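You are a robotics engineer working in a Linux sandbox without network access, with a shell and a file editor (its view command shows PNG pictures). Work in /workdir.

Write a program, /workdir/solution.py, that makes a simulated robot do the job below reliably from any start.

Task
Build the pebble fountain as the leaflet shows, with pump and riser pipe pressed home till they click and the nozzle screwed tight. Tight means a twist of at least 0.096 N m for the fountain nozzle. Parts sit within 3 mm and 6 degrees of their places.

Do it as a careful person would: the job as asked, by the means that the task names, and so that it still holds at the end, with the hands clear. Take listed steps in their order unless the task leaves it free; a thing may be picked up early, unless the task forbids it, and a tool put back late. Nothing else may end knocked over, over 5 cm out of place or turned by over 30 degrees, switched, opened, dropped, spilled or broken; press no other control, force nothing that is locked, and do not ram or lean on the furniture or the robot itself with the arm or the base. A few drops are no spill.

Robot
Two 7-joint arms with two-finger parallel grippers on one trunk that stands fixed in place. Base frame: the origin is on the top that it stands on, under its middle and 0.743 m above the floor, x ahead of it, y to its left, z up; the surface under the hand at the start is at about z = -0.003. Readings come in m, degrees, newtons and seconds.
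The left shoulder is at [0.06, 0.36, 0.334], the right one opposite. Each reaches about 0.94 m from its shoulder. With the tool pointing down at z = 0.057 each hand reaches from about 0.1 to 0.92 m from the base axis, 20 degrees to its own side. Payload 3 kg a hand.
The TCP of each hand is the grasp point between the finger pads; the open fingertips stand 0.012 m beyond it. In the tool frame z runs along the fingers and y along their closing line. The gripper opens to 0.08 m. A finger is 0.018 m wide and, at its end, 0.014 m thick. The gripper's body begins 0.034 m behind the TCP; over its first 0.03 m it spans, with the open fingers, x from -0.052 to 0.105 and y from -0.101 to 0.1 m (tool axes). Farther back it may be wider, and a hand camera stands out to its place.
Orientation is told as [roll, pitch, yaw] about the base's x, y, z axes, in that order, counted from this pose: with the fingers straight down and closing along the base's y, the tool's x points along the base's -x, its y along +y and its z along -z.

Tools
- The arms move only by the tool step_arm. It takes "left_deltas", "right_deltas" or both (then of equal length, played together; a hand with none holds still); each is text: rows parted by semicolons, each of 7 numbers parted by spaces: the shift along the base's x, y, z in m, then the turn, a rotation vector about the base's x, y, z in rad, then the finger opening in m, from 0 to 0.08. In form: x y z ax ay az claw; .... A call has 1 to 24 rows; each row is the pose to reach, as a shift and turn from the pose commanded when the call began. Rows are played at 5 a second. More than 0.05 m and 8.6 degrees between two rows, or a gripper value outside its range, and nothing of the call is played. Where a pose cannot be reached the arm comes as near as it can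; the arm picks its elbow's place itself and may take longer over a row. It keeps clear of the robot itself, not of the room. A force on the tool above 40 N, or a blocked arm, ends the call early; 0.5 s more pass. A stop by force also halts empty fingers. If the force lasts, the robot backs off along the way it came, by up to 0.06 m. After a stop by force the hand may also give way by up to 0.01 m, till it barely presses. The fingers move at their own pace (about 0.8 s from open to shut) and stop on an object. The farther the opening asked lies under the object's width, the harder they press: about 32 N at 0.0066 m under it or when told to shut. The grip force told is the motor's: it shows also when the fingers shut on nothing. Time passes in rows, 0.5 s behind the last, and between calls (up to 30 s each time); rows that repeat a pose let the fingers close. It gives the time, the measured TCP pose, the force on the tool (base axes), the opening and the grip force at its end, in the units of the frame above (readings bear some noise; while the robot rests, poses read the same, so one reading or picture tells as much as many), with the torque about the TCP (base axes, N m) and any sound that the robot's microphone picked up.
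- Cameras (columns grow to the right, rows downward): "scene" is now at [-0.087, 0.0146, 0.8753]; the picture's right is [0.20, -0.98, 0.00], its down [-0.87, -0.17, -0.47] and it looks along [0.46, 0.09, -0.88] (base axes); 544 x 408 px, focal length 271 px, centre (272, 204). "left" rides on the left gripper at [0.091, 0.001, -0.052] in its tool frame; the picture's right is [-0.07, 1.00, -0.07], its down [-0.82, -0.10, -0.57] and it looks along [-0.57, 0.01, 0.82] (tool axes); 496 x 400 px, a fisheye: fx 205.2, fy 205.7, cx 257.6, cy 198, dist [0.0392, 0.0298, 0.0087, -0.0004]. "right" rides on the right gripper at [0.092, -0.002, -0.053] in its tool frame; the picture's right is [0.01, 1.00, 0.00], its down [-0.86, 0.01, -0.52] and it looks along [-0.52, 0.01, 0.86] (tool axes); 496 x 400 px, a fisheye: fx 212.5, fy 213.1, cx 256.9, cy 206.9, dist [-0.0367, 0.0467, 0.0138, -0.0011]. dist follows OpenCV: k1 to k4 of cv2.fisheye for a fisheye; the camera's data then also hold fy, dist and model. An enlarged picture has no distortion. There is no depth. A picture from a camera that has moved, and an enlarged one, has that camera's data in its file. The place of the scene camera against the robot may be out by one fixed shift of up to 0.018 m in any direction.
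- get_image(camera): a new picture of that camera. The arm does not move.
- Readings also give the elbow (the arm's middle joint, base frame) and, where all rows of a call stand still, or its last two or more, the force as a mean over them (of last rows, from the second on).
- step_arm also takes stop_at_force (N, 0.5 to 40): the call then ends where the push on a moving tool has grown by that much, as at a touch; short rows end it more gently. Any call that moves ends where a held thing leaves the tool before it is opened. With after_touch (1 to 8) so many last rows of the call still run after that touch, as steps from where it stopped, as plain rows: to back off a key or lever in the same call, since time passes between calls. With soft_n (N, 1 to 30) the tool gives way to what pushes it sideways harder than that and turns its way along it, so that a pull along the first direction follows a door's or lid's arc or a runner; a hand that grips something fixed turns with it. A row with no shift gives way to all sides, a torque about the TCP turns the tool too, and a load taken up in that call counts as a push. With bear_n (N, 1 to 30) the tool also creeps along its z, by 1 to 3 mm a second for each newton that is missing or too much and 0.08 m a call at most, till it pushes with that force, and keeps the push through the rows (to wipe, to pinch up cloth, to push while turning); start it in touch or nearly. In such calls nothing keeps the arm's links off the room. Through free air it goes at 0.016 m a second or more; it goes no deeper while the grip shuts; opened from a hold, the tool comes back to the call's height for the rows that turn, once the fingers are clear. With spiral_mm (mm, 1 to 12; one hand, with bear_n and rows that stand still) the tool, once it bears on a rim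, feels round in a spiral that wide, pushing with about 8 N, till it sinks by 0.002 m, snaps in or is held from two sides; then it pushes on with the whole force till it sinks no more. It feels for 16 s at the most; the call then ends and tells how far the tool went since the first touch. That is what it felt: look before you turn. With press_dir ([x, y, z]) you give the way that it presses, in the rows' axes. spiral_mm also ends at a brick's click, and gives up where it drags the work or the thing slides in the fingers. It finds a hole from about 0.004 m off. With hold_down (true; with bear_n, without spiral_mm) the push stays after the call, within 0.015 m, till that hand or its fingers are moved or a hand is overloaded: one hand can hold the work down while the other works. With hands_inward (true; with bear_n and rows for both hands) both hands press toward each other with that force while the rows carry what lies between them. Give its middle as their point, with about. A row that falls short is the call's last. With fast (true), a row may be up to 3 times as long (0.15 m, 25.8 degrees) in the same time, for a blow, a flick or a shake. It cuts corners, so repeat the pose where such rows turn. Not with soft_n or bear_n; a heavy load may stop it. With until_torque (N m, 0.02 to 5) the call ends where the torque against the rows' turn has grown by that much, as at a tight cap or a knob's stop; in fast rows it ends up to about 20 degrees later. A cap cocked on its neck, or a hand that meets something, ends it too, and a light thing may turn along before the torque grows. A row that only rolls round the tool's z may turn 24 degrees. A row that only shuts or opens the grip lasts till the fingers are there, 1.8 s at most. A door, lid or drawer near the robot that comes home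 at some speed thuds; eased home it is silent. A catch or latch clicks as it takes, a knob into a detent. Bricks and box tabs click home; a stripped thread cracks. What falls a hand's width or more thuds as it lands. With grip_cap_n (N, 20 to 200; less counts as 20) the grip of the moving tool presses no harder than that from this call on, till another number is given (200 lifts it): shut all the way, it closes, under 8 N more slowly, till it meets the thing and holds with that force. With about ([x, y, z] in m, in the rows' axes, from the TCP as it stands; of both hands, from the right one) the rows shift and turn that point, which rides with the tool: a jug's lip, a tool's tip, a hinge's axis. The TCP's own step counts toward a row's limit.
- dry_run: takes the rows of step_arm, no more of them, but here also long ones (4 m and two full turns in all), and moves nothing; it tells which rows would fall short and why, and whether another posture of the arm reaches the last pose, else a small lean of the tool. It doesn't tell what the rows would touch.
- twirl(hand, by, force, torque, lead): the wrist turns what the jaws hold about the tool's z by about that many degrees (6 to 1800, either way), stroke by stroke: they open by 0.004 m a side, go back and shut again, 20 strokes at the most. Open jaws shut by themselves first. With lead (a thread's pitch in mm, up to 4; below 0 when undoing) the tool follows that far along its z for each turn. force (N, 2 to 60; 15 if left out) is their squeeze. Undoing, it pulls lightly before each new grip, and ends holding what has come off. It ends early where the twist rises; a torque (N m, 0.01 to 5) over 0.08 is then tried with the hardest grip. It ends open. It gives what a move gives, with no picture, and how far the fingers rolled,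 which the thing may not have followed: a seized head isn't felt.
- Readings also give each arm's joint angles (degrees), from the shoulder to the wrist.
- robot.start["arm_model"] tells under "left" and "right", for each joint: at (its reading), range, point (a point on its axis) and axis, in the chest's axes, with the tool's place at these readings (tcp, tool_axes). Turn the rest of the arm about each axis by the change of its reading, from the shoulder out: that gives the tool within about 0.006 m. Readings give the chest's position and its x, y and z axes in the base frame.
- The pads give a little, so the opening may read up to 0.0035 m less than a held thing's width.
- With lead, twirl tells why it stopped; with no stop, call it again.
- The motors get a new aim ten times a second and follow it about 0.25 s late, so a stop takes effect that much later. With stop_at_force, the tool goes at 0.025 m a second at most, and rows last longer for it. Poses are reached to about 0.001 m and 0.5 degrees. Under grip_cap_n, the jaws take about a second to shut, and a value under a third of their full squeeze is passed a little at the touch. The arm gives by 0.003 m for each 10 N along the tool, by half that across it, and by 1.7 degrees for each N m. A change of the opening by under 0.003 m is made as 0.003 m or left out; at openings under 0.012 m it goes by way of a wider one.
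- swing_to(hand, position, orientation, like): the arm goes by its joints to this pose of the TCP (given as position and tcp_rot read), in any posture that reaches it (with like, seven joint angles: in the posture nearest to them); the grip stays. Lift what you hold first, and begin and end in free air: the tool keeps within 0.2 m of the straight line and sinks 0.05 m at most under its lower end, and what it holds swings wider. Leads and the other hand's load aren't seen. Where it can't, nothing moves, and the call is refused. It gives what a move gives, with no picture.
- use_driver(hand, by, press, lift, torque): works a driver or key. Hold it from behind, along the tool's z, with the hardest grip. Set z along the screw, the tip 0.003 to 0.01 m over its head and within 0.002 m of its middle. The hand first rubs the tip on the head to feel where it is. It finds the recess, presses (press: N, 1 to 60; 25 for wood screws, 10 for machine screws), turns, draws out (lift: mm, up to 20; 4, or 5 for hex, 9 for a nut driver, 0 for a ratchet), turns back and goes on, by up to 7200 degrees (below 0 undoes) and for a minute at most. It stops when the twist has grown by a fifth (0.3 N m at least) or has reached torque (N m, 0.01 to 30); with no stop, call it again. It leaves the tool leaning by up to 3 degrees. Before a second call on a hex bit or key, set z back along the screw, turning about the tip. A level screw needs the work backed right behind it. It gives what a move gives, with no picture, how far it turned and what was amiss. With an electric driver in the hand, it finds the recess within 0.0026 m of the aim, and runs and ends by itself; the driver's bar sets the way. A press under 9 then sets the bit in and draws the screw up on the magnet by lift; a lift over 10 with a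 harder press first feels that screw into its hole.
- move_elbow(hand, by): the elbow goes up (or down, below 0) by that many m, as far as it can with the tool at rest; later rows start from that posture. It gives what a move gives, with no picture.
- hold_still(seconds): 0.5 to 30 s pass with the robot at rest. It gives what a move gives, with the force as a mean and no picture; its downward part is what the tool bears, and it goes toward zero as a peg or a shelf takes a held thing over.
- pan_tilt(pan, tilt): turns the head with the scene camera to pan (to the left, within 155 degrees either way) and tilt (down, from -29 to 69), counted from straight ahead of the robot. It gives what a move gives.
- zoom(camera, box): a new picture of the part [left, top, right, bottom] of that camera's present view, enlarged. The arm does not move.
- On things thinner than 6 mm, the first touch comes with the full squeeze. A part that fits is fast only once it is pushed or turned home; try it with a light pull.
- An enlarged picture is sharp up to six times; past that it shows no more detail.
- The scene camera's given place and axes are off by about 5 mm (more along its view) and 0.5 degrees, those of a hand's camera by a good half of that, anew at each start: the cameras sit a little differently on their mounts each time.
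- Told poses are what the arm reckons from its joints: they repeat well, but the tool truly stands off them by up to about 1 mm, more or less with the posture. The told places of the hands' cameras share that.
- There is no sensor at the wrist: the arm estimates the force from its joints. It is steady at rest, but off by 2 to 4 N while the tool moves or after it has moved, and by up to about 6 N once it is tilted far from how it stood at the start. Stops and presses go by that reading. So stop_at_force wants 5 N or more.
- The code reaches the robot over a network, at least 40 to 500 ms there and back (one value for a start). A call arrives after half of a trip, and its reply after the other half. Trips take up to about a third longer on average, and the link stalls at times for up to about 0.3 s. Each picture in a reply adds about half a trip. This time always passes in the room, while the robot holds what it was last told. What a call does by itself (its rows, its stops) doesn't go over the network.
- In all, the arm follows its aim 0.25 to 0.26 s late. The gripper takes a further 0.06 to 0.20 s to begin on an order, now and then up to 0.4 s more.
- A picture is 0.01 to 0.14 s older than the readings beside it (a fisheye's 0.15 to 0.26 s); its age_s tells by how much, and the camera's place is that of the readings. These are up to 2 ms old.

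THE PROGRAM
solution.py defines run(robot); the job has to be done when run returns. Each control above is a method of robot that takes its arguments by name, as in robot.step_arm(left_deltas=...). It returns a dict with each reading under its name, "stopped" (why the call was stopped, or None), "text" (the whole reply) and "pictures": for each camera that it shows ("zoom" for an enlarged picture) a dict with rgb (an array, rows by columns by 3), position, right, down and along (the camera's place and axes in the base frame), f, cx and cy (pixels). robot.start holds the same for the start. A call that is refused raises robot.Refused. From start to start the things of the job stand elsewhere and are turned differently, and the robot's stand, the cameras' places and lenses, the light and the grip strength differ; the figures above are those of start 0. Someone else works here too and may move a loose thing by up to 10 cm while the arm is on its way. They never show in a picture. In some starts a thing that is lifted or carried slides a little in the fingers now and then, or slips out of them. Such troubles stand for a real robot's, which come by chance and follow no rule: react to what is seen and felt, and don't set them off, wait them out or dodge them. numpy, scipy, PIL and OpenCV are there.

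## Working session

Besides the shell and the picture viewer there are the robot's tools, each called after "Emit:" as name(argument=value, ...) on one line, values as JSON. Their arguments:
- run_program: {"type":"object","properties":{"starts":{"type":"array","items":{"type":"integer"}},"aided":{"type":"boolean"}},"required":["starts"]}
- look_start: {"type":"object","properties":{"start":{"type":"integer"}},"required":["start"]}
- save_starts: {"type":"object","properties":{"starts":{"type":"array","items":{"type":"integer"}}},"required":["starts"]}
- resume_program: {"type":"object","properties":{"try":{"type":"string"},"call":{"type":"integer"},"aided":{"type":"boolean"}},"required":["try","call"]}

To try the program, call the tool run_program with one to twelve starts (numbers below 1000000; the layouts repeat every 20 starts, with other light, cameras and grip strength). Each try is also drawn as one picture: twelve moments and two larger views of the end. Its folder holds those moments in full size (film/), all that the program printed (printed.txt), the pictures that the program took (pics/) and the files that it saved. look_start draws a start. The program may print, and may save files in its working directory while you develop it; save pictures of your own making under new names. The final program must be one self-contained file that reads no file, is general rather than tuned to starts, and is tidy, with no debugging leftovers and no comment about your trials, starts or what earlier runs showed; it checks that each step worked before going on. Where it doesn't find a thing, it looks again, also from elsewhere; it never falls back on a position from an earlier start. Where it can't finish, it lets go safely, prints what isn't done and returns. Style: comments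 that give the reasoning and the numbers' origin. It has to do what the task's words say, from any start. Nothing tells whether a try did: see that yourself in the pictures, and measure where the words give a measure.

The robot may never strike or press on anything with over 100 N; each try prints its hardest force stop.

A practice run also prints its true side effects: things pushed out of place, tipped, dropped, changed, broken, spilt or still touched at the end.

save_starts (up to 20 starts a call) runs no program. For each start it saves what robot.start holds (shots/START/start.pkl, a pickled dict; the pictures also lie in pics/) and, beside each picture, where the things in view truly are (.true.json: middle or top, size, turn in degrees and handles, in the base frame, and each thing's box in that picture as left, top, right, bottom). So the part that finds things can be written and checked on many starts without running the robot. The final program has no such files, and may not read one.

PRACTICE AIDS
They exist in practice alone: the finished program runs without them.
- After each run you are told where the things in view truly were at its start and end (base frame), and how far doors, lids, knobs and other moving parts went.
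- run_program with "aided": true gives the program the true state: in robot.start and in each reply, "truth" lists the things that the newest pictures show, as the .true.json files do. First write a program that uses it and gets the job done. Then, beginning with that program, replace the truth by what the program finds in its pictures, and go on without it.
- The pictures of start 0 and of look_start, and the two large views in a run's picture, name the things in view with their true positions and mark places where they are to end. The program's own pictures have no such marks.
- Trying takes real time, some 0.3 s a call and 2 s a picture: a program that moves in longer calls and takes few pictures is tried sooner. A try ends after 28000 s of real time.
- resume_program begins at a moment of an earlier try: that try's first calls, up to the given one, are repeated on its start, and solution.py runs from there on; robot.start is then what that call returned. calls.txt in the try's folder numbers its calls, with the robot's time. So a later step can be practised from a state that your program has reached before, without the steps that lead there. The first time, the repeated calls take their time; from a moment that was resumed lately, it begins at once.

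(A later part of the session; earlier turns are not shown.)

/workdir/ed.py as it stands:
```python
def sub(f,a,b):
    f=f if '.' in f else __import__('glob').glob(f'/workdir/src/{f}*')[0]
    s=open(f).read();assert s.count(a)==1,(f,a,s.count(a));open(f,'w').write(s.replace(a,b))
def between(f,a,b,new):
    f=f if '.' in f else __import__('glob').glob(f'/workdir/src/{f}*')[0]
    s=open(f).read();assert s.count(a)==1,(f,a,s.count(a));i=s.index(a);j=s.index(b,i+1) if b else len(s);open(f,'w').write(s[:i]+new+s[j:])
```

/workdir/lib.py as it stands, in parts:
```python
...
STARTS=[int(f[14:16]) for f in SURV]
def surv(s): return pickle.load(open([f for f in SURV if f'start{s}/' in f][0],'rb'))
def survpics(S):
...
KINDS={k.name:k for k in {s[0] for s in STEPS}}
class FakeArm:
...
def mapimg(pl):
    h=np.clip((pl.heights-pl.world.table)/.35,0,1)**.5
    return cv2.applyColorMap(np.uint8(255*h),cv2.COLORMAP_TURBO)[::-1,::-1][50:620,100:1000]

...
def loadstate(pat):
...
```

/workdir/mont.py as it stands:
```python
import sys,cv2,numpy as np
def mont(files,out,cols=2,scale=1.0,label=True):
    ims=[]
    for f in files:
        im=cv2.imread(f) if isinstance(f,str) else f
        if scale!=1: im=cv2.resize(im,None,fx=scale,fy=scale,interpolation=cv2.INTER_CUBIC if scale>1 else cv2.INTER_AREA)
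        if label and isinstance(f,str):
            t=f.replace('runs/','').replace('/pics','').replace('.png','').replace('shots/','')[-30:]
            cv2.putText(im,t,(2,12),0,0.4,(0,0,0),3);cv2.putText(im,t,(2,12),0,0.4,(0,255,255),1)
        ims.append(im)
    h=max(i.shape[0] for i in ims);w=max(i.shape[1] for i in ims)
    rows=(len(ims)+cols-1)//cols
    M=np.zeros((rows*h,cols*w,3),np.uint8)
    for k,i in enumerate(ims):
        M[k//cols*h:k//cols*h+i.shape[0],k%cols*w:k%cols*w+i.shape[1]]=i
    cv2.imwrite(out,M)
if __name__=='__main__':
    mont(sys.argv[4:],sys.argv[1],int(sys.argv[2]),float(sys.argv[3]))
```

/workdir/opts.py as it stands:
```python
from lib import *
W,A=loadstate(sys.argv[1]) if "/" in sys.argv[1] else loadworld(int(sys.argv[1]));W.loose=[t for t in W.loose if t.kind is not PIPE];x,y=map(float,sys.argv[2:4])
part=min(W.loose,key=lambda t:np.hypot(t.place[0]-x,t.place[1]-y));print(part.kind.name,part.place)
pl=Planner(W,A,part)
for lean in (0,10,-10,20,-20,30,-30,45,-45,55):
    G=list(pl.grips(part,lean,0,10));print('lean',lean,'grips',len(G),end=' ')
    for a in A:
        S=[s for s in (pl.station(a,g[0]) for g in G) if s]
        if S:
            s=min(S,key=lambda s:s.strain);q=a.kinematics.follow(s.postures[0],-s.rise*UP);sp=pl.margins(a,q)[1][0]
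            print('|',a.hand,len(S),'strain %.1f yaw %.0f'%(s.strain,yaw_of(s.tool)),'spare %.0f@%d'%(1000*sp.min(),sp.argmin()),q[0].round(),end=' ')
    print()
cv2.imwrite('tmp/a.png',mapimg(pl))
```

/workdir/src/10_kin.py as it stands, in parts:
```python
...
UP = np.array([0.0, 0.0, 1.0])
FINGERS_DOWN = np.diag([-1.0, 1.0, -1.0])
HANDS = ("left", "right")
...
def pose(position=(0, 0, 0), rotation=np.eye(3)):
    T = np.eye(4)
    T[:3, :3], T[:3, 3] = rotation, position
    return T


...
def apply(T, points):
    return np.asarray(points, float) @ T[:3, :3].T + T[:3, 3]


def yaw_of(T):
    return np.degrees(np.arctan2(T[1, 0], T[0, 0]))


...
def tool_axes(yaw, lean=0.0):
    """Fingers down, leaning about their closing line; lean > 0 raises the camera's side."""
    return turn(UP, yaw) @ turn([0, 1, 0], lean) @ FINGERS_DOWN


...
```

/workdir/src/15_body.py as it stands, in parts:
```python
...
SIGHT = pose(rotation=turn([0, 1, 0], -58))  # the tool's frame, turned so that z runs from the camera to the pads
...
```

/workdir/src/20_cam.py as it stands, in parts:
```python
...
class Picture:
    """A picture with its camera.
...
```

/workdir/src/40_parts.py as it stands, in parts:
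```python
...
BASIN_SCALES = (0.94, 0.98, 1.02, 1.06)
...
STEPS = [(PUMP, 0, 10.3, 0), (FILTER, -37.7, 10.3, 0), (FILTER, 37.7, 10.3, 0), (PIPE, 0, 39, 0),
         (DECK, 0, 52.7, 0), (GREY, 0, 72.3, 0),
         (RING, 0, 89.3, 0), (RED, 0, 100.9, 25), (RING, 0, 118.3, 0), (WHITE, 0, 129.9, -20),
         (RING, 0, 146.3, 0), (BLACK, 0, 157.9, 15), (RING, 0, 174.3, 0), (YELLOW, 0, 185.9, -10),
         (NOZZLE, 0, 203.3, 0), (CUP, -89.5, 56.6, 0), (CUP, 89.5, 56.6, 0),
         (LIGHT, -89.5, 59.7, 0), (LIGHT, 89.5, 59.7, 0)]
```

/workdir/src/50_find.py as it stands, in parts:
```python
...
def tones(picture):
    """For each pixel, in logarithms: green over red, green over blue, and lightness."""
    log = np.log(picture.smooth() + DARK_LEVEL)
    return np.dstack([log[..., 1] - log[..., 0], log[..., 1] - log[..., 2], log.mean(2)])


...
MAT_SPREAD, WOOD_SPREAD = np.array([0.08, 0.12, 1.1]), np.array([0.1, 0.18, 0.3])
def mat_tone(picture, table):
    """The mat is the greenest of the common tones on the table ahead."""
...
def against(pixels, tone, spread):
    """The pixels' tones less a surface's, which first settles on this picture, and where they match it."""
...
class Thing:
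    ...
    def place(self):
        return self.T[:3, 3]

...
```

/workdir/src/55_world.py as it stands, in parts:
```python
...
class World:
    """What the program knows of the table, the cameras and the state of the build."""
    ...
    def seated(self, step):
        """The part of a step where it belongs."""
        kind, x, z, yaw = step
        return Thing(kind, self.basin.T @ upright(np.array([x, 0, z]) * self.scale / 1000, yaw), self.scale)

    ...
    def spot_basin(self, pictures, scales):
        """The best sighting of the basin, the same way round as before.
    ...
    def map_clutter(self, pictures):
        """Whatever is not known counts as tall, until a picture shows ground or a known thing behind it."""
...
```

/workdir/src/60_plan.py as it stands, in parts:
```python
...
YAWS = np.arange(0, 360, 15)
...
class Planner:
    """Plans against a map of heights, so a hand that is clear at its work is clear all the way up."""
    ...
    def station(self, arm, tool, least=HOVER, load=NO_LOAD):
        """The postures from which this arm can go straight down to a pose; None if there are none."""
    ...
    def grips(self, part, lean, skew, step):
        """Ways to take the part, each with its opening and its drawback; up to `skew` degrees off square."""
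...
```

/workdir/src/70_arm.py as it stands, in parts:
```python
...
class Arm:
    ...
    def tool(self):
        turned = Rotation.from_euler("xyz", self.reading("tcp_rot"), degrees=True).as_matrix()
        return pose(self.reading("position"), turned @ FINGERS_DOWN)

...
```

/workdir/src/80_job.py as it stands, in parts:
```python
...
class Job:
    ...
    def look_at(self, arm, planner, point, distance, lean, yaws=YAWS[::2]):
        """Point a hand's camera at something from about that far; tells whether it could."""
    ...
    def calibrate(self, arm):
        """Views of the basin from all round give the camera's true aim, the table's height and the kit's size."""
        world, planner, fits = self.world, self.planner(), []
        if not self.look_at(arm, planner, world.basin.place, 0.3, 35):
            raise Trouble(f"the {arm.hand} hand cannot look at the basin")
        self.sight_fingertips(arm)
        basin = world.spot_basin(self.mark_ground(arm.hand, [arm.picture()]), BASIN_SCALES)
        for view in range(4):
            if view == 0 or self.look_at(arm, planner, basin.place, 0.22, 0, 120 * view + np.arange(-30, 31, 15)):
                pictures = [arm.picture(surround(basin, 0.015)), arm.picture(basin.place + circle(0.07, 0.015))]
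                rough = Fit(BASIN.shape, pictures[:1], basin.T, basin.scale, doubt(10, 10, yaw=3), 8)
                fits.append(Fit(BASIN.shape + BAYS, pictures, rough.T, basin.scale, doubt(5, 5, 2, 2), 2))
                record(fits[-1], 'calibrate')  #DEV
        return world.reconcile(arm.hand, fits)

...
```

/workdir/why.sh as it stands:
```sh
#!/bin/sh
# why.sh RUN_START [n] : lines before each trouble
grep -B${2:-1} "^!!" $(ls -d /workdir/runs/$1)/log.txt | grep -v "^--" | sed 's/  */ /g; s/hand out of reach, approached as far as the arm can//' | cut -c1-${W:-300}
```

```bash
cd /workdir && cat > t9.py <<'E'
# calibration view feasibility on all layouts, from the survey's first head picture
exec(open('lib.py').read())
from multiprocessing import Pool
cv2.setNumThreads(1)
def one(s):
    S=surv(s);P=survpics(S);p=P[0];p.tints,p.bare=against(tones(p),mat_tone(p,0),MAT_SPREAD)
    W=World();W.basin=W.spot_basin([p],BASIN_SCALES);W.map_clutter([p]);A=[FakeArm(S['start'],h) for h in HANDS]
    pl=Planner(W,A,berth=.04);out=[]
    if len(sys.argv)==2: cv2.imwrite('tmp/a.png',mapimg(pl))
    for a in A:
        st=S['start'];tool=pose(st[a.hand+'_position'],Rotation.from_euler('xyz',st[a.hand+'_tcp_rot'],degrees=True).as_matrix()@FINGERS_DOWN)
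        lens=Picture(st['pictures'][a.hand],tool@SIGHT)
        def can(d,lean,yaws):
            back=pose(-apply(SIGHT@lens.bracket,d*UP))
            Z=[z for z in (pl.station(a,pose(W.basin.place,tool_axes(y,lean))@back,0) for y in yaws) if z]
            if not Z: return '--'
            z=min(Z,key=lambda z:z.strain+30*z.rise);return '%.0f/%.0f'%(z.strain,100*z.rise)
        out.append(a.hand[0]+' '+can(.3,35,YAWS[::2])+' | '+' | '.join(' '.join(can(d,l,120*v+np.arange(-30,31,15)) for d,l in((.22,0),(.27,15),(.3,35))) for v in(1,2,3)))
    print(s,W.basin.place[:2],*out,sep='  ',flush=True)
with Pool(2) as p: p.map(one,[int(a) for a in sys.argv[1:]] or STARTS,1)
E
time ./py t9.py
```

```text
multiprocessing.pool.RemoteTraceback: 
"""
Traceback (most recent call last):
  File "/workdir/t9.py", line 12, in one
    lens=Picture(st['pictures'][a.hand],tool@SIGHT)
                 ~~^^^^^^^^^^^^
KeyError: 'pictures'
"""

The above exception was the direct cause of the following exception:

Traceback (most recent call last):
  File "/workdir/t9.py", line 20, in <module>
    with Pool(2) as p: p.map(one,[int(a) for a in sys.argv[1:]] or STARTS,1)
                       ~~~~~^^^^^^^^^^^^^^^^^^^^^^^^^^^^^^^^^^^^^^^^^^^^^^^^
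KeyError: 'pictures'

real	0m10.609s
user	0m18.810s
sys	0m0.605s
```

```bash
cd /workdir && sed -i "s|st=S\['start'\];tool|st=ST;tool|; s|^def one|ST=pickle.load(open(glob.glob('runs/043*77/s*.pkl')[0],'rb'))['start']\ndef one|" t9.py && time ./py t9.py
```

```text
41  [0.37 0.15]  l 2/0 | 4/0 5/0 5/0 | 3/0 2/0 2/0 | 4/1 2/0 3/9  r 2/1 | 2/0 2/0 2/1 | 3/4 3/0 3/0 | 2/2 2/0 4/11
40  [0.41 0.15]  l 3/6 | 3/17 4/0 5/0 | 3/0 3/0 3/6 | 3/0 2/0 --  r 2/0 | 3/13 2/0 2/0 | 4/0 3/0 3/0 | 3/0 2/0 --
42  [ 0.36 -0.03]  l 2/0 | 3/0 3/0 4/0 | 2/1 2/0 2/0 | 3/0 2/0 2/1  r 2/2 | 2/0 2/0 2/2 | 3/5 4/0 4/0 | 3/0 2/0 2/7
43  [ 0.4  -0.21]  l 3/0 | 3/0 3/0 3/0 | 2/0 2/0 4/1 | 2/0 2/0 --  r 2/0 | 3/0 3/0 2/0 | 5/0 4/0 4/2 | 4/0 2/0 --
44  [0.23 0.1 ]  l 2/1 | 5/0 -- 9/5 | 5/11 3/3 2/0 | -- 3/4 2/1  r 3/0 | 2/1 2/5 -- | 3/12 4/4 4/0 | 3/11 2/7 3/0
45  [0.38 0.09]  l 3/3 | 4/17 5/5 5/0 | 3/15 2/12 2/2 | 3/0 2/0 3/11  r 3/0 | 2/17 2/8 2/3 | 3/18 3/11 4/1 | 2/0 3/0 --
46  [0.37 0.14]  l 2/0 | 4/0 5/0 5/0 | 3/0 2/0 2/0 | 4/0 2/0 3/6  r 2/0 | 2/0 2/0 2/0 | 3/1 3/0 3/0 | 2/0 2/0 3/7
47  [0.39 0.12]  l 3/0 | 4/0 4/0 5/0 | 3/0 2/0 2/0 | 3/0 2/0 2/1  r 2/0 | 2/0 2/0 2/0 | 3/0 3/0 3/0 | 2/0 2/0 3/7
48  [0.43 0.12]  l 3/0 | 5/17 4/10 5/0 | 4/12 2/12 3/0 | 3/0 3/2 2/11  r 2/0 | 2/18 2/10 2/0 | 3/18 3/13 3/0 | 2/0 2/8 --
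49  [0.41 0.01]  l 2/0 | 4/3 3/0 4/0 | 2/16 2/0 2/0 | 3/0 2/0 --  r 2/0 | 2/13 2/0 2/0 | 3/16 3/0 4/0 | 2/0 2/0 --
52  [0.34 0.13]  l 2/0 | 5/1 5/5 19/11 | 3/16 2/0 2/0 | 8/7 2/0 3/8  r 4/4 | 2/0 2/0 12/12 | 4/5 3/0 4/5 | 3/0 2/0 3/12
53  [0.33 0.1 ]  l 2/2 | 5/4 5/1 5/0 | 3/0 2/0 2/2 | 4/0 2/0 2/6  r 2/0 | 2/3 2/0 2/0 | 3/0 3/0 4/2 | 3/3 2/0 3/10
54  [0.38 0.11]  l 3/0 | 4/0 4/0 4/3 | 3/0 2/0 2/0 | 3/4 2/0 2/11  r 3/0 | 2/0 2/0 2/2 | 3/2 3/0 3/0 | 2/3 2/0 3/12
55  [ 0.42 -0.19]  l 2/0 | 3/3 3/0 4/0 | 2/5 2/0 2/0 | 4/1 2/0 3/10  r 2/1 | 3/2 2/0 2/2 | 4/6 4/0 4/0 | 3/2 2/1 2/12
56  [ 0.34 -0.05]  l 2/0 | 3/0 3/1 6/4 | 2/0 2/0 2/4 | 3/1 2/0 2/0  r 2/0 | 3/0 2/0 2/6 | 3/0 4/0 5/6 | 3/0 3/0 2/0
57  [0.44 0.14]  l 2/0 | 4/0 4/0 4/5 | 2/5 3/0 3/0 | 3/5 2/0 2/0  r 3/0 | 2/0 2/0 3/5 | 4/6 3/0 3/0 | 2/0 2/0 3/12
58  [0.36 0.09]  l 3/0 | 5/16 4/0 5/0 | 3/15 2/12 3/0 | 3/1 2/0 3/11  r 2/0 | 2/18 2/9 2/0 | 4/18 3/13 4/0 | 3/2 3/0 --
59  [0.42 0.11]  l 2/0 | 4/0 4/0 5/2 | 2/4 3/0 2/0 | 3/3 3/0 2/6  r 2/0 | 2/0 2/0 2/4 | 3/4 3/0 3/0 | 2/0 2/0 3/12
real	0m20.421s
user	0m38.404s
sys	0m0.604s
```

```bash
cd /workdir && cat > tmp/e.py <<'E'
from ed import *
sub('80','''            if view == 0 or self.look_at(arm, planner, basin.place, 0.22, 0, 120 * view + np.arange(-30, 31, 15)):
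''','''            yaws = 120 * view + np.arange(-30, 31, 15)
            if view == 0 or any(self.look_at(arm, planner, basin.place, *how, yaws) for how in ((0.22, 0), (0.27, 15))):
''')
E
./py tmp/e.py; sed -n 183,250p runs/043*91/log.txt | cut -c1-210 | grep -v "park<" ; cat runs/043*91/printed.txt | tail -20
```

```text
  fit 02_028_whole filter sup 1.00/0.86 mv [-0.7 -1.   0.   0.2] at [313.3  58.1  -7.5] -92.1 sc 1.011
  fit 02_029_seat filter sup 0.89/0.62 mv [ 0.2 -0.1 -0.   0.1] at [313.6  58.5  -7.5] -92.3 sc 1.011
214 332 move<feel_down<insert l [312.4  20.3  98.9] F [-0.8, -0.1, -0.6] w 0.0348  
215 335 feel_down<insert l [311.8  21.   49.1] F [-0.5, 1.9, 1.5] w 0.0348  
216 336 feel_down<insert l [313.2  20.7  42.5] F [-0.8, 1.0, 1.1] w 0.0348  
217 338 feel_down<insert l [312.6  20.1  30.3] F [0.2, -1.8, -1.0] w 0.0348  
  in filter: left -0.8 short 0.0 depth 8.0 off [-0.39 -0.69 -0.02] 0.06 err [ 0.17 -0.54] [ 0.2  -0.01 -0.  ]
218 340 jaws<let_go l [312.4  21.   29.2] F [-1.0, 0.8, 2.1] w 0.0429  
219 342 move<rise l [312.2  21.2  79.1] F [-0.5, 0.8, -1.1] w 0.0429  
== step 3 pipe call 219 cpu 46 loose 16
220 345 swing_to<travel<visit<fetch l [311.   21.3 178.7] F [0.0, 1.4, -1.8] w 0.0429  
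221 348 swing_to<travel<visit<fetch l [403.4 299.7  76. ] F [-1.5, -1.0, 1.7] w 0.0429  
222 350 swing_to<travel<visit<fetch l [480.1 484.4 345.9] F [-0.4, 0.9, -1.8] w 0.0429  
223 352 swing_to<travel<visit<fetch l [480.3 483.8 245.5] F [1.2, 0.7, 0.4] w 0.0429  
224 353 move<visit<fetch l [480.  484.2 245.7] F [0.7, 0.7, -0.1] w 0.08  
226 355 move<fetch l [480.8 485.  245.6] F [0.7, 0.8, 0.0] w 0.08  
  fit 03_030_examine0 pipe sup 0.14/0.10 mv [ 0.2 -0.6  0.1] at [492.6 487.3   2.3] -0.0 sc 1.011
!! the pipe is not where it seemed to be
231 362 survey<_run_code<_run_module_as_main r [ 358.6 -568.2  481.5] F [-0.3, 0.4, -0.7] w 0.0432  
241 368 swing_to<travel<visit<look_at<survey r [ 446.1 -172.6  402. ] F [0.1, 0.2, -1.3] w 0.0432  
242 369 move<visit<look_at r [ 445.9 -171.4  401.7] F [-0.4, -0.2, -0.7] w 0.0432  
245 373 swing_to<travel<visit<look_at<survey r [ 382.8 -550.6  401.7] F [0.3, 0.8, -0.8] w 0.0432  
246 375 move<visit<look_at r [ 380.9 -551.6  401.5] F [1.3, 0.5, -0.3] w 0.0432  
250 380 swing_to<travel<visit<look_at<survey l [485.3 154.4 405.5] F [-0.4, -0.5, -0.6] w 0.08  
251 381 move<visit<look_at l [485.8 154.4 406.6] F [-0.5, -1.1, -0.8] w 0.08  
254 385 swing_to<travel<visit<look_at<survey l [408.1 612.2 406. ] F [-1.6, -0.3, 0.7] w 0.08  
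255 387 move<visit<look_at l [408.1 612.1 405.9] F [-2.3, 0.1, 0.5] w 0.08  
== step 3 pipe call 257 cpu 77 loose 15
!! no pipe is to be seen
259 420 survey<_run_code<_run_module_as_main r [ 357.7 -568.8  482. ] F [-0.1, 0.4, -0.8] w 0.0432  
269 425 swing_to<travel<visit<look_at<survey r [ 442.8 -128.2  401.6] F [1.2, -0.7, -1.3] w 0.0432  
270 426 move<visit<look_at r [ 442.9 -128.2  401.7] F [1.2, -0.7, -0.9] w 0.0432  
273 430 swing_to<travel<visit<look_at<survey r [ 346.4 -578.   401.5] F [1.3, 0.3, 0.2] w 0.0432  
274 431 move<visit<look_at r [ 346.9 -577.7  401.7] F [0.9, 0.7, 0.3] w 0.0432  
278 436 swing_to<travel<visit<look_at<survey l [488.4 144.9 405.5] F [-1.1, 0.8, 0.6] w 0.08  
279 437 move<visit<look_at l [488.4 145.1 406.1] F [-0.7, 0.7, 0.1] w 0.08  
282 440 swing_to<travel<visit<look_at<survey l [407.6 542.2 405.7] F [-1.8, -1.9, 2.2] w 0.08  
283 441 move<visit<look_at l [409.3 540.8 405.7] F [-2.2, -0.8, 2.6] w 0.08  
== step 3 pipe call 285 cpu 108 loose 16
!! no pipe can be reached
287 475 survey<_run_code<_run_module_as_main r [ 358.3 -568.9  481.7] F [0.6, 0.0, -1.3] w 0.0432  
297 480 swing_to<travel<visit<look_at<survey r [ 469.5 -176.6  401.7] F [1.2, -0.8, -0.8] w 0.0432  
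298 481 move<visit<look_at r [ 469.6 -177.1  401.7] F [1.4, -0.3, -1.0] w 0.0432  
301 484 swing_to<travel<visit<look_at<survey r [ 393.7 -524.   401.6] F [0.4, -0.3, -0.4] w 0.0432  
302 486 move<visit<look_at r [ 391.8 -526.3  401.6] F [0.5, 0.8, -1.6] w 0.0432  
306 491 swing_to<travel<visit<look_at<survey l [448.7 171.9 405.8] F [-1.6, -0.1, -0.7] w 0.08  
307 493 move<visit<look_at l [448.8 172.4 406. ] F [-1.6, 0.0, -0.7] w 0.08  
310 495 swing_to<travel<visit<look_at<survey l [324.1 553.4 405.6] F [-0.6, -0.3, 0.4] w 0.08  
311 496 move<visit<look_at l [325.9 551.8 406.1] F [-1.6, 1.0, 0.7] w 0.08  
314 499 swing_to<travel<visit<look_at<survey l [201.6 241.9 531.2] F [-0.4, 0.3, -0.8] w 0.08  
315 502 swing_to<travel<visit<look_at<survey l [-108.2  308.6  514.1] F [2.3, -1.1, 0.9] w 0.08  
316 503 swing_to<travel<visit<look_at<survey l [-149.1  142.4  406.1] F [0.2, 1.7, -0.4] w 0.08  
317 505 move<visit<look_at l [-149.3  142.6  405.9] F [0.1, 1.6, -0.5] w 0.08  
320 507 swing_to<travel<visit<look_at<survey l [-151.7  150.9  405.6] F [1.5, 0.9, -0.3] w 0.08  
321 508 move<visit<look_at l [-150.8  150.8  406.3] F [0.5, 1.4, -0.6] w 0.08  
== step 3 pipe call 323 cpu 147 loose 16
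!! no pipe can be reached
the pipe is not where it seemed to be
no pipe is to be seen
no pipe can be reached
no pipe can be reached
Not done: pipe, deck, grey pebble, ring, red pebble, ring, white pebble, ring, black pebble, ring, yellow pebble, nozzle, cup, cup, tea light, tea light
steps 3 calls 326 real 519 cpu 152 MB 496
```

```bash
cd /workdir && grep STOP runs/043*91/log.txt | cut -c1-250; grep -B8 -A3 "STOP" runs/043*91/log.txt | head -40 | cut -c1-170; ls runs/043*91/pics | grep png | awk -F_ '$1>=218 && $1<=235' | tr '\n' ' '; cat mont.py; grep -n "22[5-9]" runs/043*91/calls.txt | head -8 | cut -c1-120
```

```text
114 175 feel_down<insert r [314.1  60.   29.9] F [0.5, 1.3, 0.9] w 0.0348 STOP stopped in row 8 (right hand): the force on the tool changed by as muc 
115 178 push<press_home r [314.2  60.5  29.7] F [-2.8, -1.8, 8.5] w 0.0348 STOP stopped in row 12 (right hand): the force on the tool changed by as mu 
117 183 push<press_home r [313.7  60.2  29. ] F [0.6, 0.2, 0.0] w 0.0348 STOP stopped in row 20 (right hand): the force on the tool changed by as mu {'heard': 'snap'}
170 268 feel_down<lay_down<fetch l [627.  283.1  20.7] F [-0.4, 0.0, 1.5] w 0.019 STOP stopped in row 7 (left hand): the force on the tool changed by as much 
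205 321 feel_down<insert l [312.8  21.2  39.3] F [-0.9, 1.3, -0.5] w 0.0348 STOP stopped in row 5 (left hand): the force on the tool passed its limit a 
105 163 move<measure_seat<insert r [314.   59.8  97.3] F [-1.2, 1.4, -0.8] w 0.0348  
106 164 move<measure_seat<insert r [344.2  59.1  96.7] F [-1.3, -0.3, -1.7] w 0.0348  
108 166 move<measure_seat<insert r [284.1  60.1  96.5] F [0.1, -0.1, -1.6] w 0.0348  
  fit 00_012_whole pump sup 1.00/0.86 mv [-0.4  0.   0.6 -0.2] at [313.6  59.2  -6.9] -92.5 sc 1.011
  fit 00_013_seat pump sup 0.77/0.52 mv [ 0.4 -0.3  0.7 -0.1] at [313.8  59.5  -6.8] -92.5 sc 1.011
111 169 move<feel_down<insert r [314.3  60.2  96.7] F [-1.5, 0.8, -2.0] w 0.0348  
112 171 feel_down<insert r [313.7  59.8  47.9] F [-0.1, 0.5, -0.6] w 0.0348  
113 172 feel_down<insert r [314.1  60.2  40.1] F [0.6, -0.7, -0.2] w 0.0348  
114 175 feel_down<insert r [314.1  60.   29.9] F [0.5, 1.3, 0.9] w 0.0348 STOP stopped in row 8 (right hand): the force on the tool changed by as muc 
  in pump: left 0.2 short 0.0 depth 8.0 off [-0.16  0.3   0.68] -0.14 err [0.14 0.  ] [ 0.2  -0.01  0.14]
115 178 push<press_home r [314.2  60.5  29.7] F [-2.8, -1.8, 8.5] w 0.0348 STOP stopped in row 12 (right hand): the force on the tool changed by as mu 
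116 179 push<press_home r [314.   59.9  31.8] F [0.8, 0.9, -1.9] w 0.0348  
117 183 push<press_home r [313.7  60.2  29. ] F [0.6, 0.2, 0.0] w 0.0348 STOP stopped in row 20 (right hand): the force on the tool changed by as mu {'heard': 'snap'}
118 185 jaws<let_go r [313.7  60.2  29. ] F [1.2, 0.5, -0.6] w 0.0429  
119 188 move<rise r [313.9  59.6  79. ] F [0.1, -0.3, -0.8] w 0.0429  
== step 1 filter call 119 cpu 40 loose 18
--
162 254 withdraw<travel<visit l [186.4 -28.5 120.5] F [-0.5, 1.4, -1.2] w 0.019  
163 255 swing_to<travel<visit<lay_down<fetch l [185.9 -29.2 221.4] F [0.4, 1.0, -0.9] w 0.019  
164 258 swing_to<travel<visit<lay_down<fetch l [626.5 283.4  70.3] F [-0.5, -0.5, -0.7] w 0.019  
165 260 move<visit<lay_down l [627.4 283.7  70.9] F [-0.5, -0.5, -0.7] w 0.019  
166 261 move<lay_down<fetch l [626.2 282.9  65.3] F [0.3, -0.1, 0.4] w 0.019  
167 263 move<feel_down<lay_down l [627.3 283.   65.2] F [-0.1, 0.3, 0.1] w 0.019  
168 265 feel_down<lay_down<fetch l [626.4 283.1  36.8] F [0.4, -0.4, 0.9] w 0.019  
169 266 feel_down<lay_down<fetch l [627.  283.9  28.8] F [0.0, -0.8, 0.9] w 0.019  
170 268 feel_down<lay_down<fetch l [627.  283.1  20.7] F [-0.4, 0.0, 1.5] w 0.019 STOP stopped in row 7 (left hand): the force on the tool changed by as much 
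171 270 jaws<let_go<lay_down<fetch l [627.  283.1  20.7] F [-0.3, 0.2, 1.0] w 0.0279  
172 273 move<rise<lay_down l [626.5 283.1  70.9] F [-1.4, 0.2, -2.0] w 0.0279  
173 274 swing_to<travel<visit<fetch l [630.5 279.4 110.8] F [-1.0, 1.1, -2.0] w 0.0279  
--
196 310 move<measure_seat<insert l [312.   21.5  99.1] F [0.0, 1.2, 1.1] w 0.0348  
197 312 move<measure_seat<insert l [327.8  47.2  99. ] F [-0.4, 0.3, 0.1] w 0.0348  
199 314 move<measure_seat<insert l [297.8  -3.9  98.9] F [0.1, 1.1, -0.6] w 0.0348  
  fit 02_025_whole filter sup 0.97/0.87 mv [-0.5 -0.8  0.4  0.2] at [313.5  58.3  -7.1] -92.1 sc 1.011
  fit 02_026_seat filter sup 0.96/0.53 mv [ 0.2 -0.1 -0.1  0.2] at [313.6  58.4  -7.6] -92.1 sc 1.011
202 316 move<feel_down<insert l [312.8  20.9  99. ] F [-0.9, 1.0, -0.7] w 0.0348  
203 319 feel_down<insert l [313.1  20.2  49.2] F [-1.7, 1.1, 1.0] w 0.0348  
204 320 feel_down<insert l [312.8  21.7  42.5] F [-1.1, 0.9, 1.0] w 0.0348  
205 321 feel_down<insert l [312.8  21.2  39.3] F [-0.9, 1.3, -0.5] w 0.0348 STOP stopped in row 5 (left hand): the force on the tool passed its limit a 
  in filter: left 8.0 short 0.0 depth 8.0 off [-0.23 -0.74 -0.11] 0.24 err [0.21 0.33] [ 0.3  -0.01  0.34]
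220_zoom.png 226_zoom.png 229_zoom.png 231_zoom.png 232_zoom.png import sys,cv2,numpy as np
def mont(files,out,cols=2,scale=1.0,label=True):
    ims=[]
    for f in files:
        im=cv2.imread(f) if isinstance(f,str) else f
        if scale!=1: im=cv2.resize(im,None,fx=scale,fy=scale,interpolation=cv2.INTER_CUBIC if scale>1 else cv2.INTER_AREA)
        if label and isinstance(f,str):
            t=f.replace('runs/','').replace('/pics','').replace('.png','').replace('shots/','')[-30:]
            cv2.putText(im,t,(2,12),0,0.4,(0,0,0),3);cv2.putText(im,t,(2,12),0,0.4,(0,255,255),1)
        ims.append(im)
    h=max(i.shape[0] for i in ims);w=max(i.shape[1] for i in ims)
    rows=(len(ims)+cols-1)//cols
    M=np.zeros((rows*h,cols*w,3),np.uint8)
    for k,i in enumerate(ims):
        M[k//cols*h:k//cols*h+i.shape[0],k%cols*w:k%cols*w+i.shape[1]]=i
    cv2.imwrite(out,M)
if __name__=='__main__':
    mont(sys.argv[4:],sys.argv[1],int(sys.argv[2]),float(sys.argv[3]))
146:146 226.0 s step_arm
147:147 228.5 s step_arm
225:225 353.1 s get_image
226:226 354.7 s step_arm
227:227 354.8 s zoom
228:228 356.2 s swing_to
229:229 358.9 s swing_to
```

```bash
cd /workdir && R=runs/043_start91; ls $R/pics | grep png | tr '\n' ' ' | cut -c1-1500; ./py mont.py tmp/a.png 3 0.9 $R/f03_030_examine0_0.jpg $R/pics/226_zoom.png $R/pics/220_zoom.png $R/pics/229_zoom.png $R/pics/231_zoom.png $R/film/$(ls $R/film | tail -1); ls $R/film
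```

```text
000_left.png 000_right.png 000_scene.png 008_scene.png 014_zoom.png 015_zoom.png 016_left.png 017_zoom.png 018_zoom.png 026_zoom.png 027_zoom.png 034_zoom.png 035_zoom.png 040_zoom.png 041_zoom.png 050_zoom.png 051_zoom.png 052_right.png 053_zoom.png 054_zoom.png 058_zoom.png 059_zoom.png 063_zoom.png 064_zoom.png 068_zoom.png 069_zoom.png 074_scene.png 075_zoom.png 076_zoom.png 077_zoom.png 078_zoom.png 079_zoom.png 080_zoom.png 081_zoom.png 082_zoom.png 086_right.png 087_zoom.png 091_right.png 092_zoom.png 097_left.png 098_zoom.png 101_left.png 103_zoom.png 108_right.png 110_zoom.png 116_zoom.png 123_zoom.png 127_zoom.png 129_zoom.png 130_zoom.png 144_right.png 146_zoom.png 152_zoom.png 158_zoom.png 161_zoom.png 163_zoom.png 164_zoom.png 179_left.png 181_zoom.png 187_zoom.png 204_left.png 206_zoom.png 212_left.png 215_zoom.png 220_zoom.png 226_zoom.png 229_zoom.png 231_zoom.png 232_zoom.png 239_zoom.png 242_zoom.png 244_zoom.png 245_zoom.png 258_left.png 260_zoom.png 266_scene.png 267_zoom.png 268_zoom.png 269_zoom.png 270_zoom.png 271_zoom.png 272_zoom.png 273_zoom.png 274_zoom.png 277_right.png 278_zoom.png 281_right.png 282_zoom.png 286_left.png 287_zoom.png 291_left.png 292_zoom.png 296_scene.png 297_zoom.png 298_zoom.png 299_zoom.png 300_zoom.png 301_zoom.png 302_zoom.png 303_zoom.png 304_zoom.png 307_right.png 308_zoom.png 311_right.png 312_zoom.png 316_left.png 317_zoom.png 320_left.png 321_zoom.png 325_scene.png 326_zoom.png 327_zoom.png 328_zoom.png 329_zoom.png 33
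00_0s.png
01_22s.png
02_50s.png
03_74s.png
04_93s.png
05_145s.png
06_197s.png
07_248s.png
08_306s.png
09_363s.png
10_474s.png
11_546s.png
```

View /workdir/tmp/a.png

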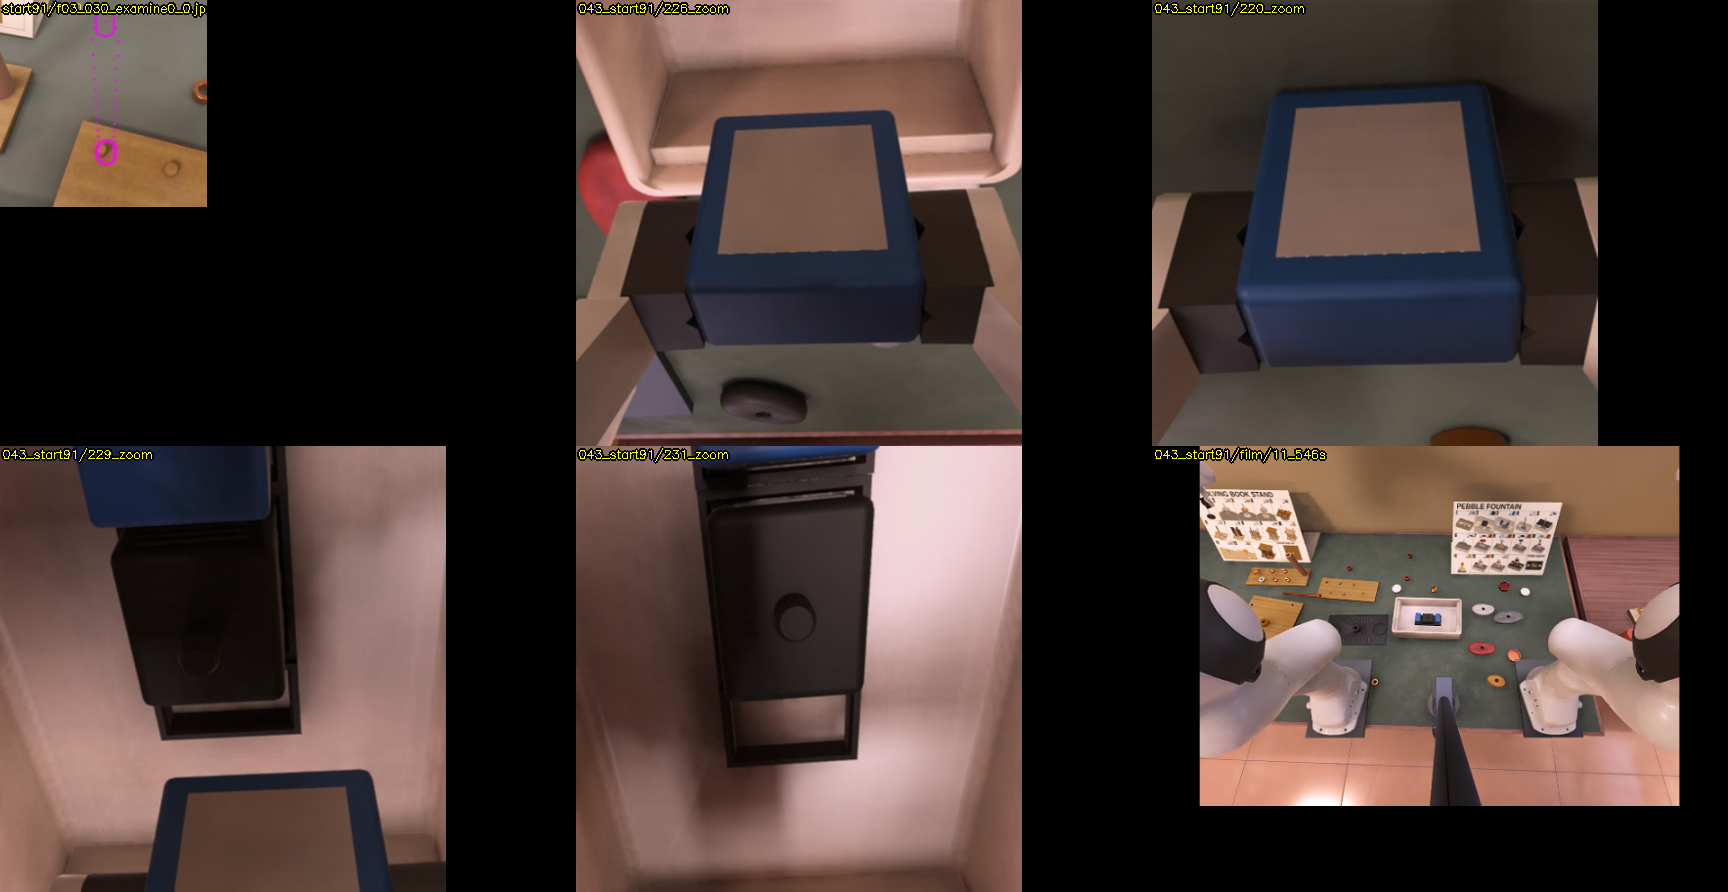

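```bash
cd /workdir && ls runs/043*93/t*.pkl runs/043*72/t*.pkl runs/043*78/t*.pkl; cat > tmp/x.py <<'E'
from lib import *
for pat in sorted(glob.glob('runs/043*93/t*.pkl'))[1:]+sorted(glob.glob('runs/043*72/t*.pkl'))[1:]:
    W,A=loadstate(pat[5:-4]);seat=W.seated(STEPS[W.done])
    for part in [t for t in W.loose if t.kind.whole is seat.kind]:
        print(pat,[n for n,k in KINDS.items() if k is part.kind],part.place,yaw_of(part.T),part.quality)
        pl=Planner(W,A,part)
        for lean in part.kind.leans:
            G=list(pl.grips(part,lean,0,15));print('   lean',lean,len(G),[[bool(pl.station(a,g[0])) for a in A] for g in G],end='')
        print()
E
./py tmp/x.py; grep -h -B2 "slipped" runs/0[34]*/log.txt | cut -c1-120 | head -60
```

```text
runs/043_start72/t202.pkl
runs/043_start72/t231.pkl
runs/043_start72/t268.pkl
runs/043_start72/t305.pkl
runs/043_start78/t207.pkl
runs/043_start78/t420.pkl
runs/043_start78/t478.pkl
runs/043_start78/t540.pkl
runs/043_start78/t600.pkl
runs/043_start93/t190.pkl
runs/043_start93/t218.pkl
runs/043_start93/t246.pkl
runs/043_start93/t278.pkl
runs/043_start93/t218.pkl ['filter'] [ 0.66  0.19 -0.  ] 33.64167304670048 0.50272691885234
   lean 0 0 []
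runs/043_start93/t246.pkl ['filter'] [ 0.66  0.19 -0.  ] 33.23218516361893 0.5121675904548809
   lean 0 0 []
runs/043_start93/t278.pkl ['filter'] [ 0.66  0.19 -0.  ] 33.32196982563993 0.5165375485529117
   lean 0 0 []
runs/043_start72/t231.pkl ['filter0'] [ 0.07  0.22 -0.  ] 117.80275189119057 0.5896491524379434
   lean 60 1 [[False, False]]   lean 75 1 [[False, False]]   lean 45 0 []   lean 90 1 [[False, False]]   lean -60 1 [[False, False]]   lean -75 1 [[False, False]]   lean -45 1 [[False, False]]
runs/043_start72/t268.pkl ['filter0'] [ 0.07  0.22 -0.  ] 117.78729004549801 0.5880365267967992
   lean 60 1 [[False, False]]   lean 75 1 [[False, False]]   lean 45 0 []   lean 90 1 [[False, False]]   lean -60 1 [[False, False]]   lean -75 1 [[False, False]]   lean -45 1 [[False, False]]
runs/043_start72/t305.pkl ['filter0'] [ 0.07  0.22 -0.  ] 117.78172416232299 0.5912865276606565
   lean 60 1 [[False, False]]   lean 75 1 [[False, False]]   lean 45 0 []   lean 90 1 [[False, False]]   lean -60 1 [[False, False]]   lean -75 1 [[False, False]]   lean -45 1 [[False, False]]
446 707 swing<travel<visit<insert l [377.8 142.4 287.2] F [-0.2, 0.1, -0.9] w 0.0  
447 709 glide<move<visit<insert l [378.2 142.9 287.2] F [0.0, 0.1, -1.1] w 0.0  
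!! the deck slipped out of the fingers
--
520 834 swing<travel<visit<insert r [372.1 145.  279.7] F [-2.7, -1.0, 3.7] w 0.0  
521 836 glide<move<visit<insert r [372.4 144.7 279.6] F [-2.9, -1.0, 3.7] w 0.0  
!! the grey pebble slipped out of the fingers
--
144 swing_to REFUSED it found no way there; nothing moved left [[-61.9, 6.5, 124.3, 161.0, 158.6, -32.7, -18.8]] [-28.2,
145 227 swing_to<swing<swing<swing<travel l [222.5 210.3 143.6] F [1.3, -1.0, -0.7] w 0.0 STOP stopped (left hand): the 
!! the pump slipped out of the fingers
--
267 421 move<rise<take l [327.7 359.6  53.4] F [-1.6, 1.8, -1.2] w 0.0284  
268 422 withdraw<travel<visit l [327.8 358.7  75.9] F [-0.1, 0.2, -0.1] w 0.0 STOP stopped in row 1 (left hand): the hel
!! the deck slipped out of the fingers
--
503 906 swing_to<travel<visit<lay_down<free_hands l [616.1 160.9 189.1] F [11.3, -25.3, -13.9] w 0.0068 STOP stopped (le
504 908 withdraw<travel<visit l [602.3 149.4 244.7] F [1.6, -0.2, -0.2] w 0.0  
!! the red pebble slipped out of the fingers
--
  fit 08_062_take ring sup 0.97/0.83 mv [-0.4 -0.3 -0.9 -0.2] at [516.6 152.5  -7.7] -0.0 sc 1.007
579 1036 move<rise<take l [517.2 149.3  49.4] F [0.5, -0.4, -0.6] w 0.0 STOP stopped in row 5 (left hand): the held thin
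!! the ring slipped out of the fingers
--
  fit 00_005_take pump sup 0.63/0.36 mv [ 0.1 -2.6  0.1 -0.7  0. ] at [120.1 -55.5   0.8] -1.4 sc 1.009
136 218 move<rise<take l [119.6 -52.2  66.5] F [0.8, -0.2, -1.8] w 0.0 STOP stopped in row 6 (left hand): the held thing
!! the pump slipped out of the fingers
--
178 299 move<rise<take l [121.3 -52.8  67. ] F [2.8, -0.2, -4.5] w 0.0347  
179 301 swing_to<travel<visit<insert l [110.3 -85.2 182.5] F [0.4, 1.3, 1.5] w 0.0 STOP stopped (left hand): the held th
!! the pump slipped out of the fingers
--
  fit 04_025_take deck sup 0.70/0.52 mv [-0.  -0.6 -0.7  0.1 -0.2] at [221.2 174.5  -0. ] 174.4 sc 1.007
226 364 move<rise<take r [224.3 175.4  61.7] F [-1.2, -1.0, -3.5] w 0.0 STOP stopped in row 6 (right hand): the held thi
!! the deck slipped out of the fingers
--
  fit 02_025_take filter sup 0.92/0.79 mv [ 0.  -0.3 -0.5  0.  -0.2] at [ 87.5 221.4  -0.7] 5.1 sc 1.007
202 338 move<rise<take l [ 87.5 218.9  70.9] F [2.7, 2.0, -1.8] w 0.0 STOP stopped in row 6 (left hand): the held thing 
!! the filter slipped out of the fingers
--
675 1232 withdraw<travel<visit r [ 425.5 -270.6   78.9] F [0.2, 0.9, -0.9] w 0.0296 STOP stopped in row 1 (right hand): 
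676 1235 swing_to<travel<visit<insert r [349.5 159.7 373.9] F [-1.0, -0.9, -1.1] w 0.0  
!! the cup slipped out of the fingers
--
206 326 move<rise<take l [521.6 482.2 188.9] F [0.9, -0.5, -1.4] w 0.0115  
207 328 withdraw<travel<visit l [521.4 482.  203.1] F [2.1, 0.4, -2.2] w 0.0 STOP stopped in row 1 (left hand): the held
!! the pipe slipped out of the fingers
--
189 319 withdraw<travel<visit l [580.6 470.4 301.4] F [0.0, 0.7, 0.3] w 0.0351  
190 321 swing_to<travel<visit<insert l [573.2 382.4 365.7] F [-1.4, 1.9, -0.3] w 0.0 STOP stopped (left hand): the held 
!! the filter slipped out of the fingers
```

```bash
cd /workdir && ./py opts.py '043*93/t218' 0.66 0.19; cp tmp/a.png tmp/b.png; ./py mont.py tmp/a.png 2 0.8 tmp/b.png runs/043_start93/film/11*.png
```

```text
filter [ 0.66  0.19 -0.  ]
lean 0 grips 0 
lean 10 grips 0 
lean -10 grips 0 
lean 20 grips 0 
lean -20 grips 0 
lean 30 grips 0 
lean -30 grips 0 
lean 45 grips 0 
lean -45 grips 0 
lean 55 grips 0 
```

View /workdir/tmp/a.png

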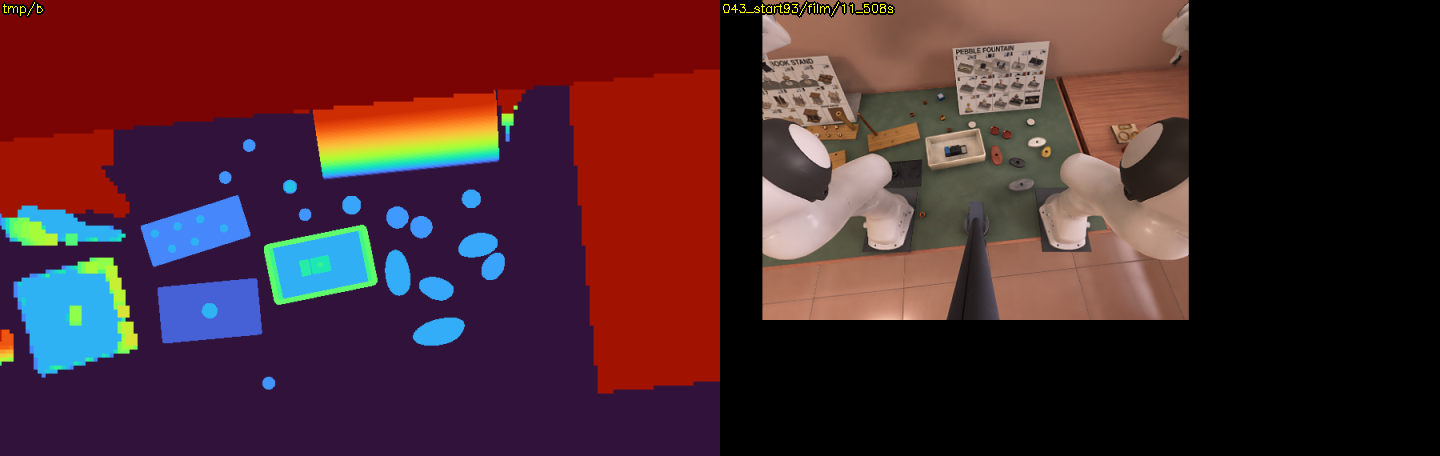

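```bash
cd /workdir && sed -n 372,386p runs/043*78/log.txt | cut -c1-330; W=330 ./why.sh '043*78' 2 | tail -9;  cat body.py; ./py opts.py '043*78/t420' 0.09 -0.22
```

```text
407 649 withdraw<travel<visit l [ 101.3 -209.5  180.6] F [1.2, 1.5, -0.7] w 0.0794  {'left hand out of reach, approached as far as the arm can': 'row 4 (row 4: the arm would meet the other arm; short by 0.008 m and 0.0 degrees)'}
408 651 swing_to<travel<visit<fetch l [214.8  13.9 161.2] F [0.8, 0.6, -1.2] w 0.0794  
409 swing_to REFUSED it found no way there; nothing moved left [[18.1, -2.6, 47.6, 146.7, 3.5, 53.4, 27.9]] [17.2, 55.8, 60.4, 123.9, -2.9, 26.6, 86.2]
410 653 swing_to<travel<visit<fetch l [ 149.7 -107.2  110.9] F [1.4, 0.8, 1.4] w 0.0794  
411 swing_to REFUSED it found no way there; nothing moved left [[17.2, 26.9, 54.4, 135.2, -0.2, 40.0, 57.5]] [17.2, 55.8, 60.4, 123.9, -2.9, 26.6, 86.2]
412 654 swing_to<travel<visit<fetch l [ 116.4 -164.8   99.8] F [1.6, 1.9, 1.0] w 0.0794  
413 swing_to REFUSED it found no way there; nothing moved left [[18.6, 40.2, 56.2, 129.5, 1.1, 33.4, 69.8]] [17.2, 55.8, 60.4, 123.9, -2.9, 26.6, 86.2]
414 655 move l [ 101.3 -198.4   98.2] F [3.1, 1.5, 0.3] w 0.0794  {'left hand out of reach, approached as far as the arm can': "row 3 (row 3: the arm would meet the robot's body; short by 0.008 m and 3.0 degrees)"}
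415 656 move l [ 101.3 -198.3   98.2] F [3.0, 1.7, 0.3] w 0.0794  {'left hand out of reach, approached as far as the arm can': "row 1 (row 1: the arm would meet the robot's body; short by 0.011 m and 4.0 degrees)"}
416 658 withdraw<travel<visit l [ 101.1 -198.2  178.1] F [1.3, 1.3, -0.8] w 0.0794  
417 660 swing_to<travel<visit<fetch l [  73.6 -175.    91. ] F [-1.4, 2.8, 0.4] w 0.0794  
418 swing_to REFUSED it found no way there; nothing moved left [[43.7, 29.8, 36.3, 129.2, 54.8, 34.9, 46.3]] [46.6, 33.8, 32.9, 120.5, 48.5, 37.8, 52.2]
419 661 move<travel l [  81.9 -195.5   93.2] F [2.1, 1.7, 0.2] w 0.0794  {'left hand out of reach, approached as far as the arm can': "row 2 (row 2: the arm would meet the robot's body; short by 0.026 m and 0.0 degrees)"}
420 662 move<travel l [  82.4 -195.9   93.7] F [2.3, 2.4, 0.2] w 0.0794  {'left hand out of reach, approached as far as the arm can': "row 1 (row 1: the arm would meet the robot's body; short by 0.012 m and 0.0 degrees)"}
!! the left hand fell short: out of reach
477 746 move<travel l [ 102.4 -209.2 107.9] F [2.1, 1.5, 1.2] w 0.0794 {'left ': "row 6 (row 6: the arm would meet the robot's body; short by 0.017 m and 1.0 degrees)"}
478 747 move<travel l [ 102.4 -209.3 107.8] F [2.1, 1.6, 1.2] w 0.0794 {'left ': "row 1 (row 1: the arm would meet the robot's body; short by 0.018 m and 1.0 degrees)"}
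!! the left hand fell short: out of reach
539 833 move l [ 108.9 -212.6 100.7] F [1.3, 1.4, 2.1] w 0.0794 {'left ': "row 10 (row 10: the arm would meet the robot's body; short by 0.018 m and 2.0 degrees)"}
540 834 move l [ 109. -212.5 100.7] F [1.2, 1.4, 2.0] w 0.0794 {'left ': "row 1 (row 1: the arm would meet the robot's body; short by 0.018 m and 2.0 degrees)"}
!! the left hand fell short: out of reach
599 913 move l [ 108.7 -213.2 102.9] F [1.4, 2.7, 1.0] w 0.0794 {'left ': "row 7 (row 7: the arm would meet the robot's body; short by 0.018 m and 1.0 degrees)"}
600 914 move l [ 108. -213.2 103. ] F [1.5, 2.6, 1.1] w 0.0794 {'left ': "row 1 (row 1: the arm would meet the robot's body; short by 0.018 m and 1.0 degrees)"}
!! the left hand fell short: out of reach
exec(open('lib.py').read())
import re
for lg in sorted(glob.glob('runs/0[3-9]*/log.txt')):
  L=open(lg).read().split('\n')
  for i,l in enumerate(L):
    if l.startswith('!!') and "would meet" in L[i-1]:
        n=L[i-1].split()[0];f=lg.replace('log.txt',f't{n}.pkl')
        try: D=pickle.load(open(f,'rb'))
        except Exception: continue
        h='left' if "'left" in L[i-1] else 'right';a=FakeArm(D['start'],h);q=D['arms'][h=='right'][2]
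        T,u,fo=arm_balls(a.kinematics,q);hb=hand_balls(T,NO_LOAD);out=[]
        for nm,A in (('hand',hb),('upper',u),('fore',fo)):
            for nb,B in (('post',POST_BALLS),('other',a.neighbour),('stand',a.stand),('upper',u[0])):
                if nm=='upper' and nb in('stand','upper'): continue
                AA=A[0][5:] if (nm,nb)==('fore','upper') else A[0]
                d=np.linalg.norm(AA[:,None,:3]-B[None,:,:3],axis=2)-AA[:,None,3]-B[None,:,3];k=np.unravel_index(d.argmin(),d.shape)
                out.append((round(1000*d.min()),nm,int(k[0]),nb,int(k[1]),AA[k[0],:3].round(2).tolist()))
        print(f[5:],h,q,sorted(out)[:2])
red pebble [ 0.09 -0.22 -0.01]
lean 0 grips 2 
lean 10 grips 2 
lean -10 grips 2 
lean 20 grips 2 
lean -20 grips 2 
lean 30 grips 2 
lean -30 grips 2 
lean 45 grips 2 
lean -45 grips 0 
lean 55 grips 0 
```

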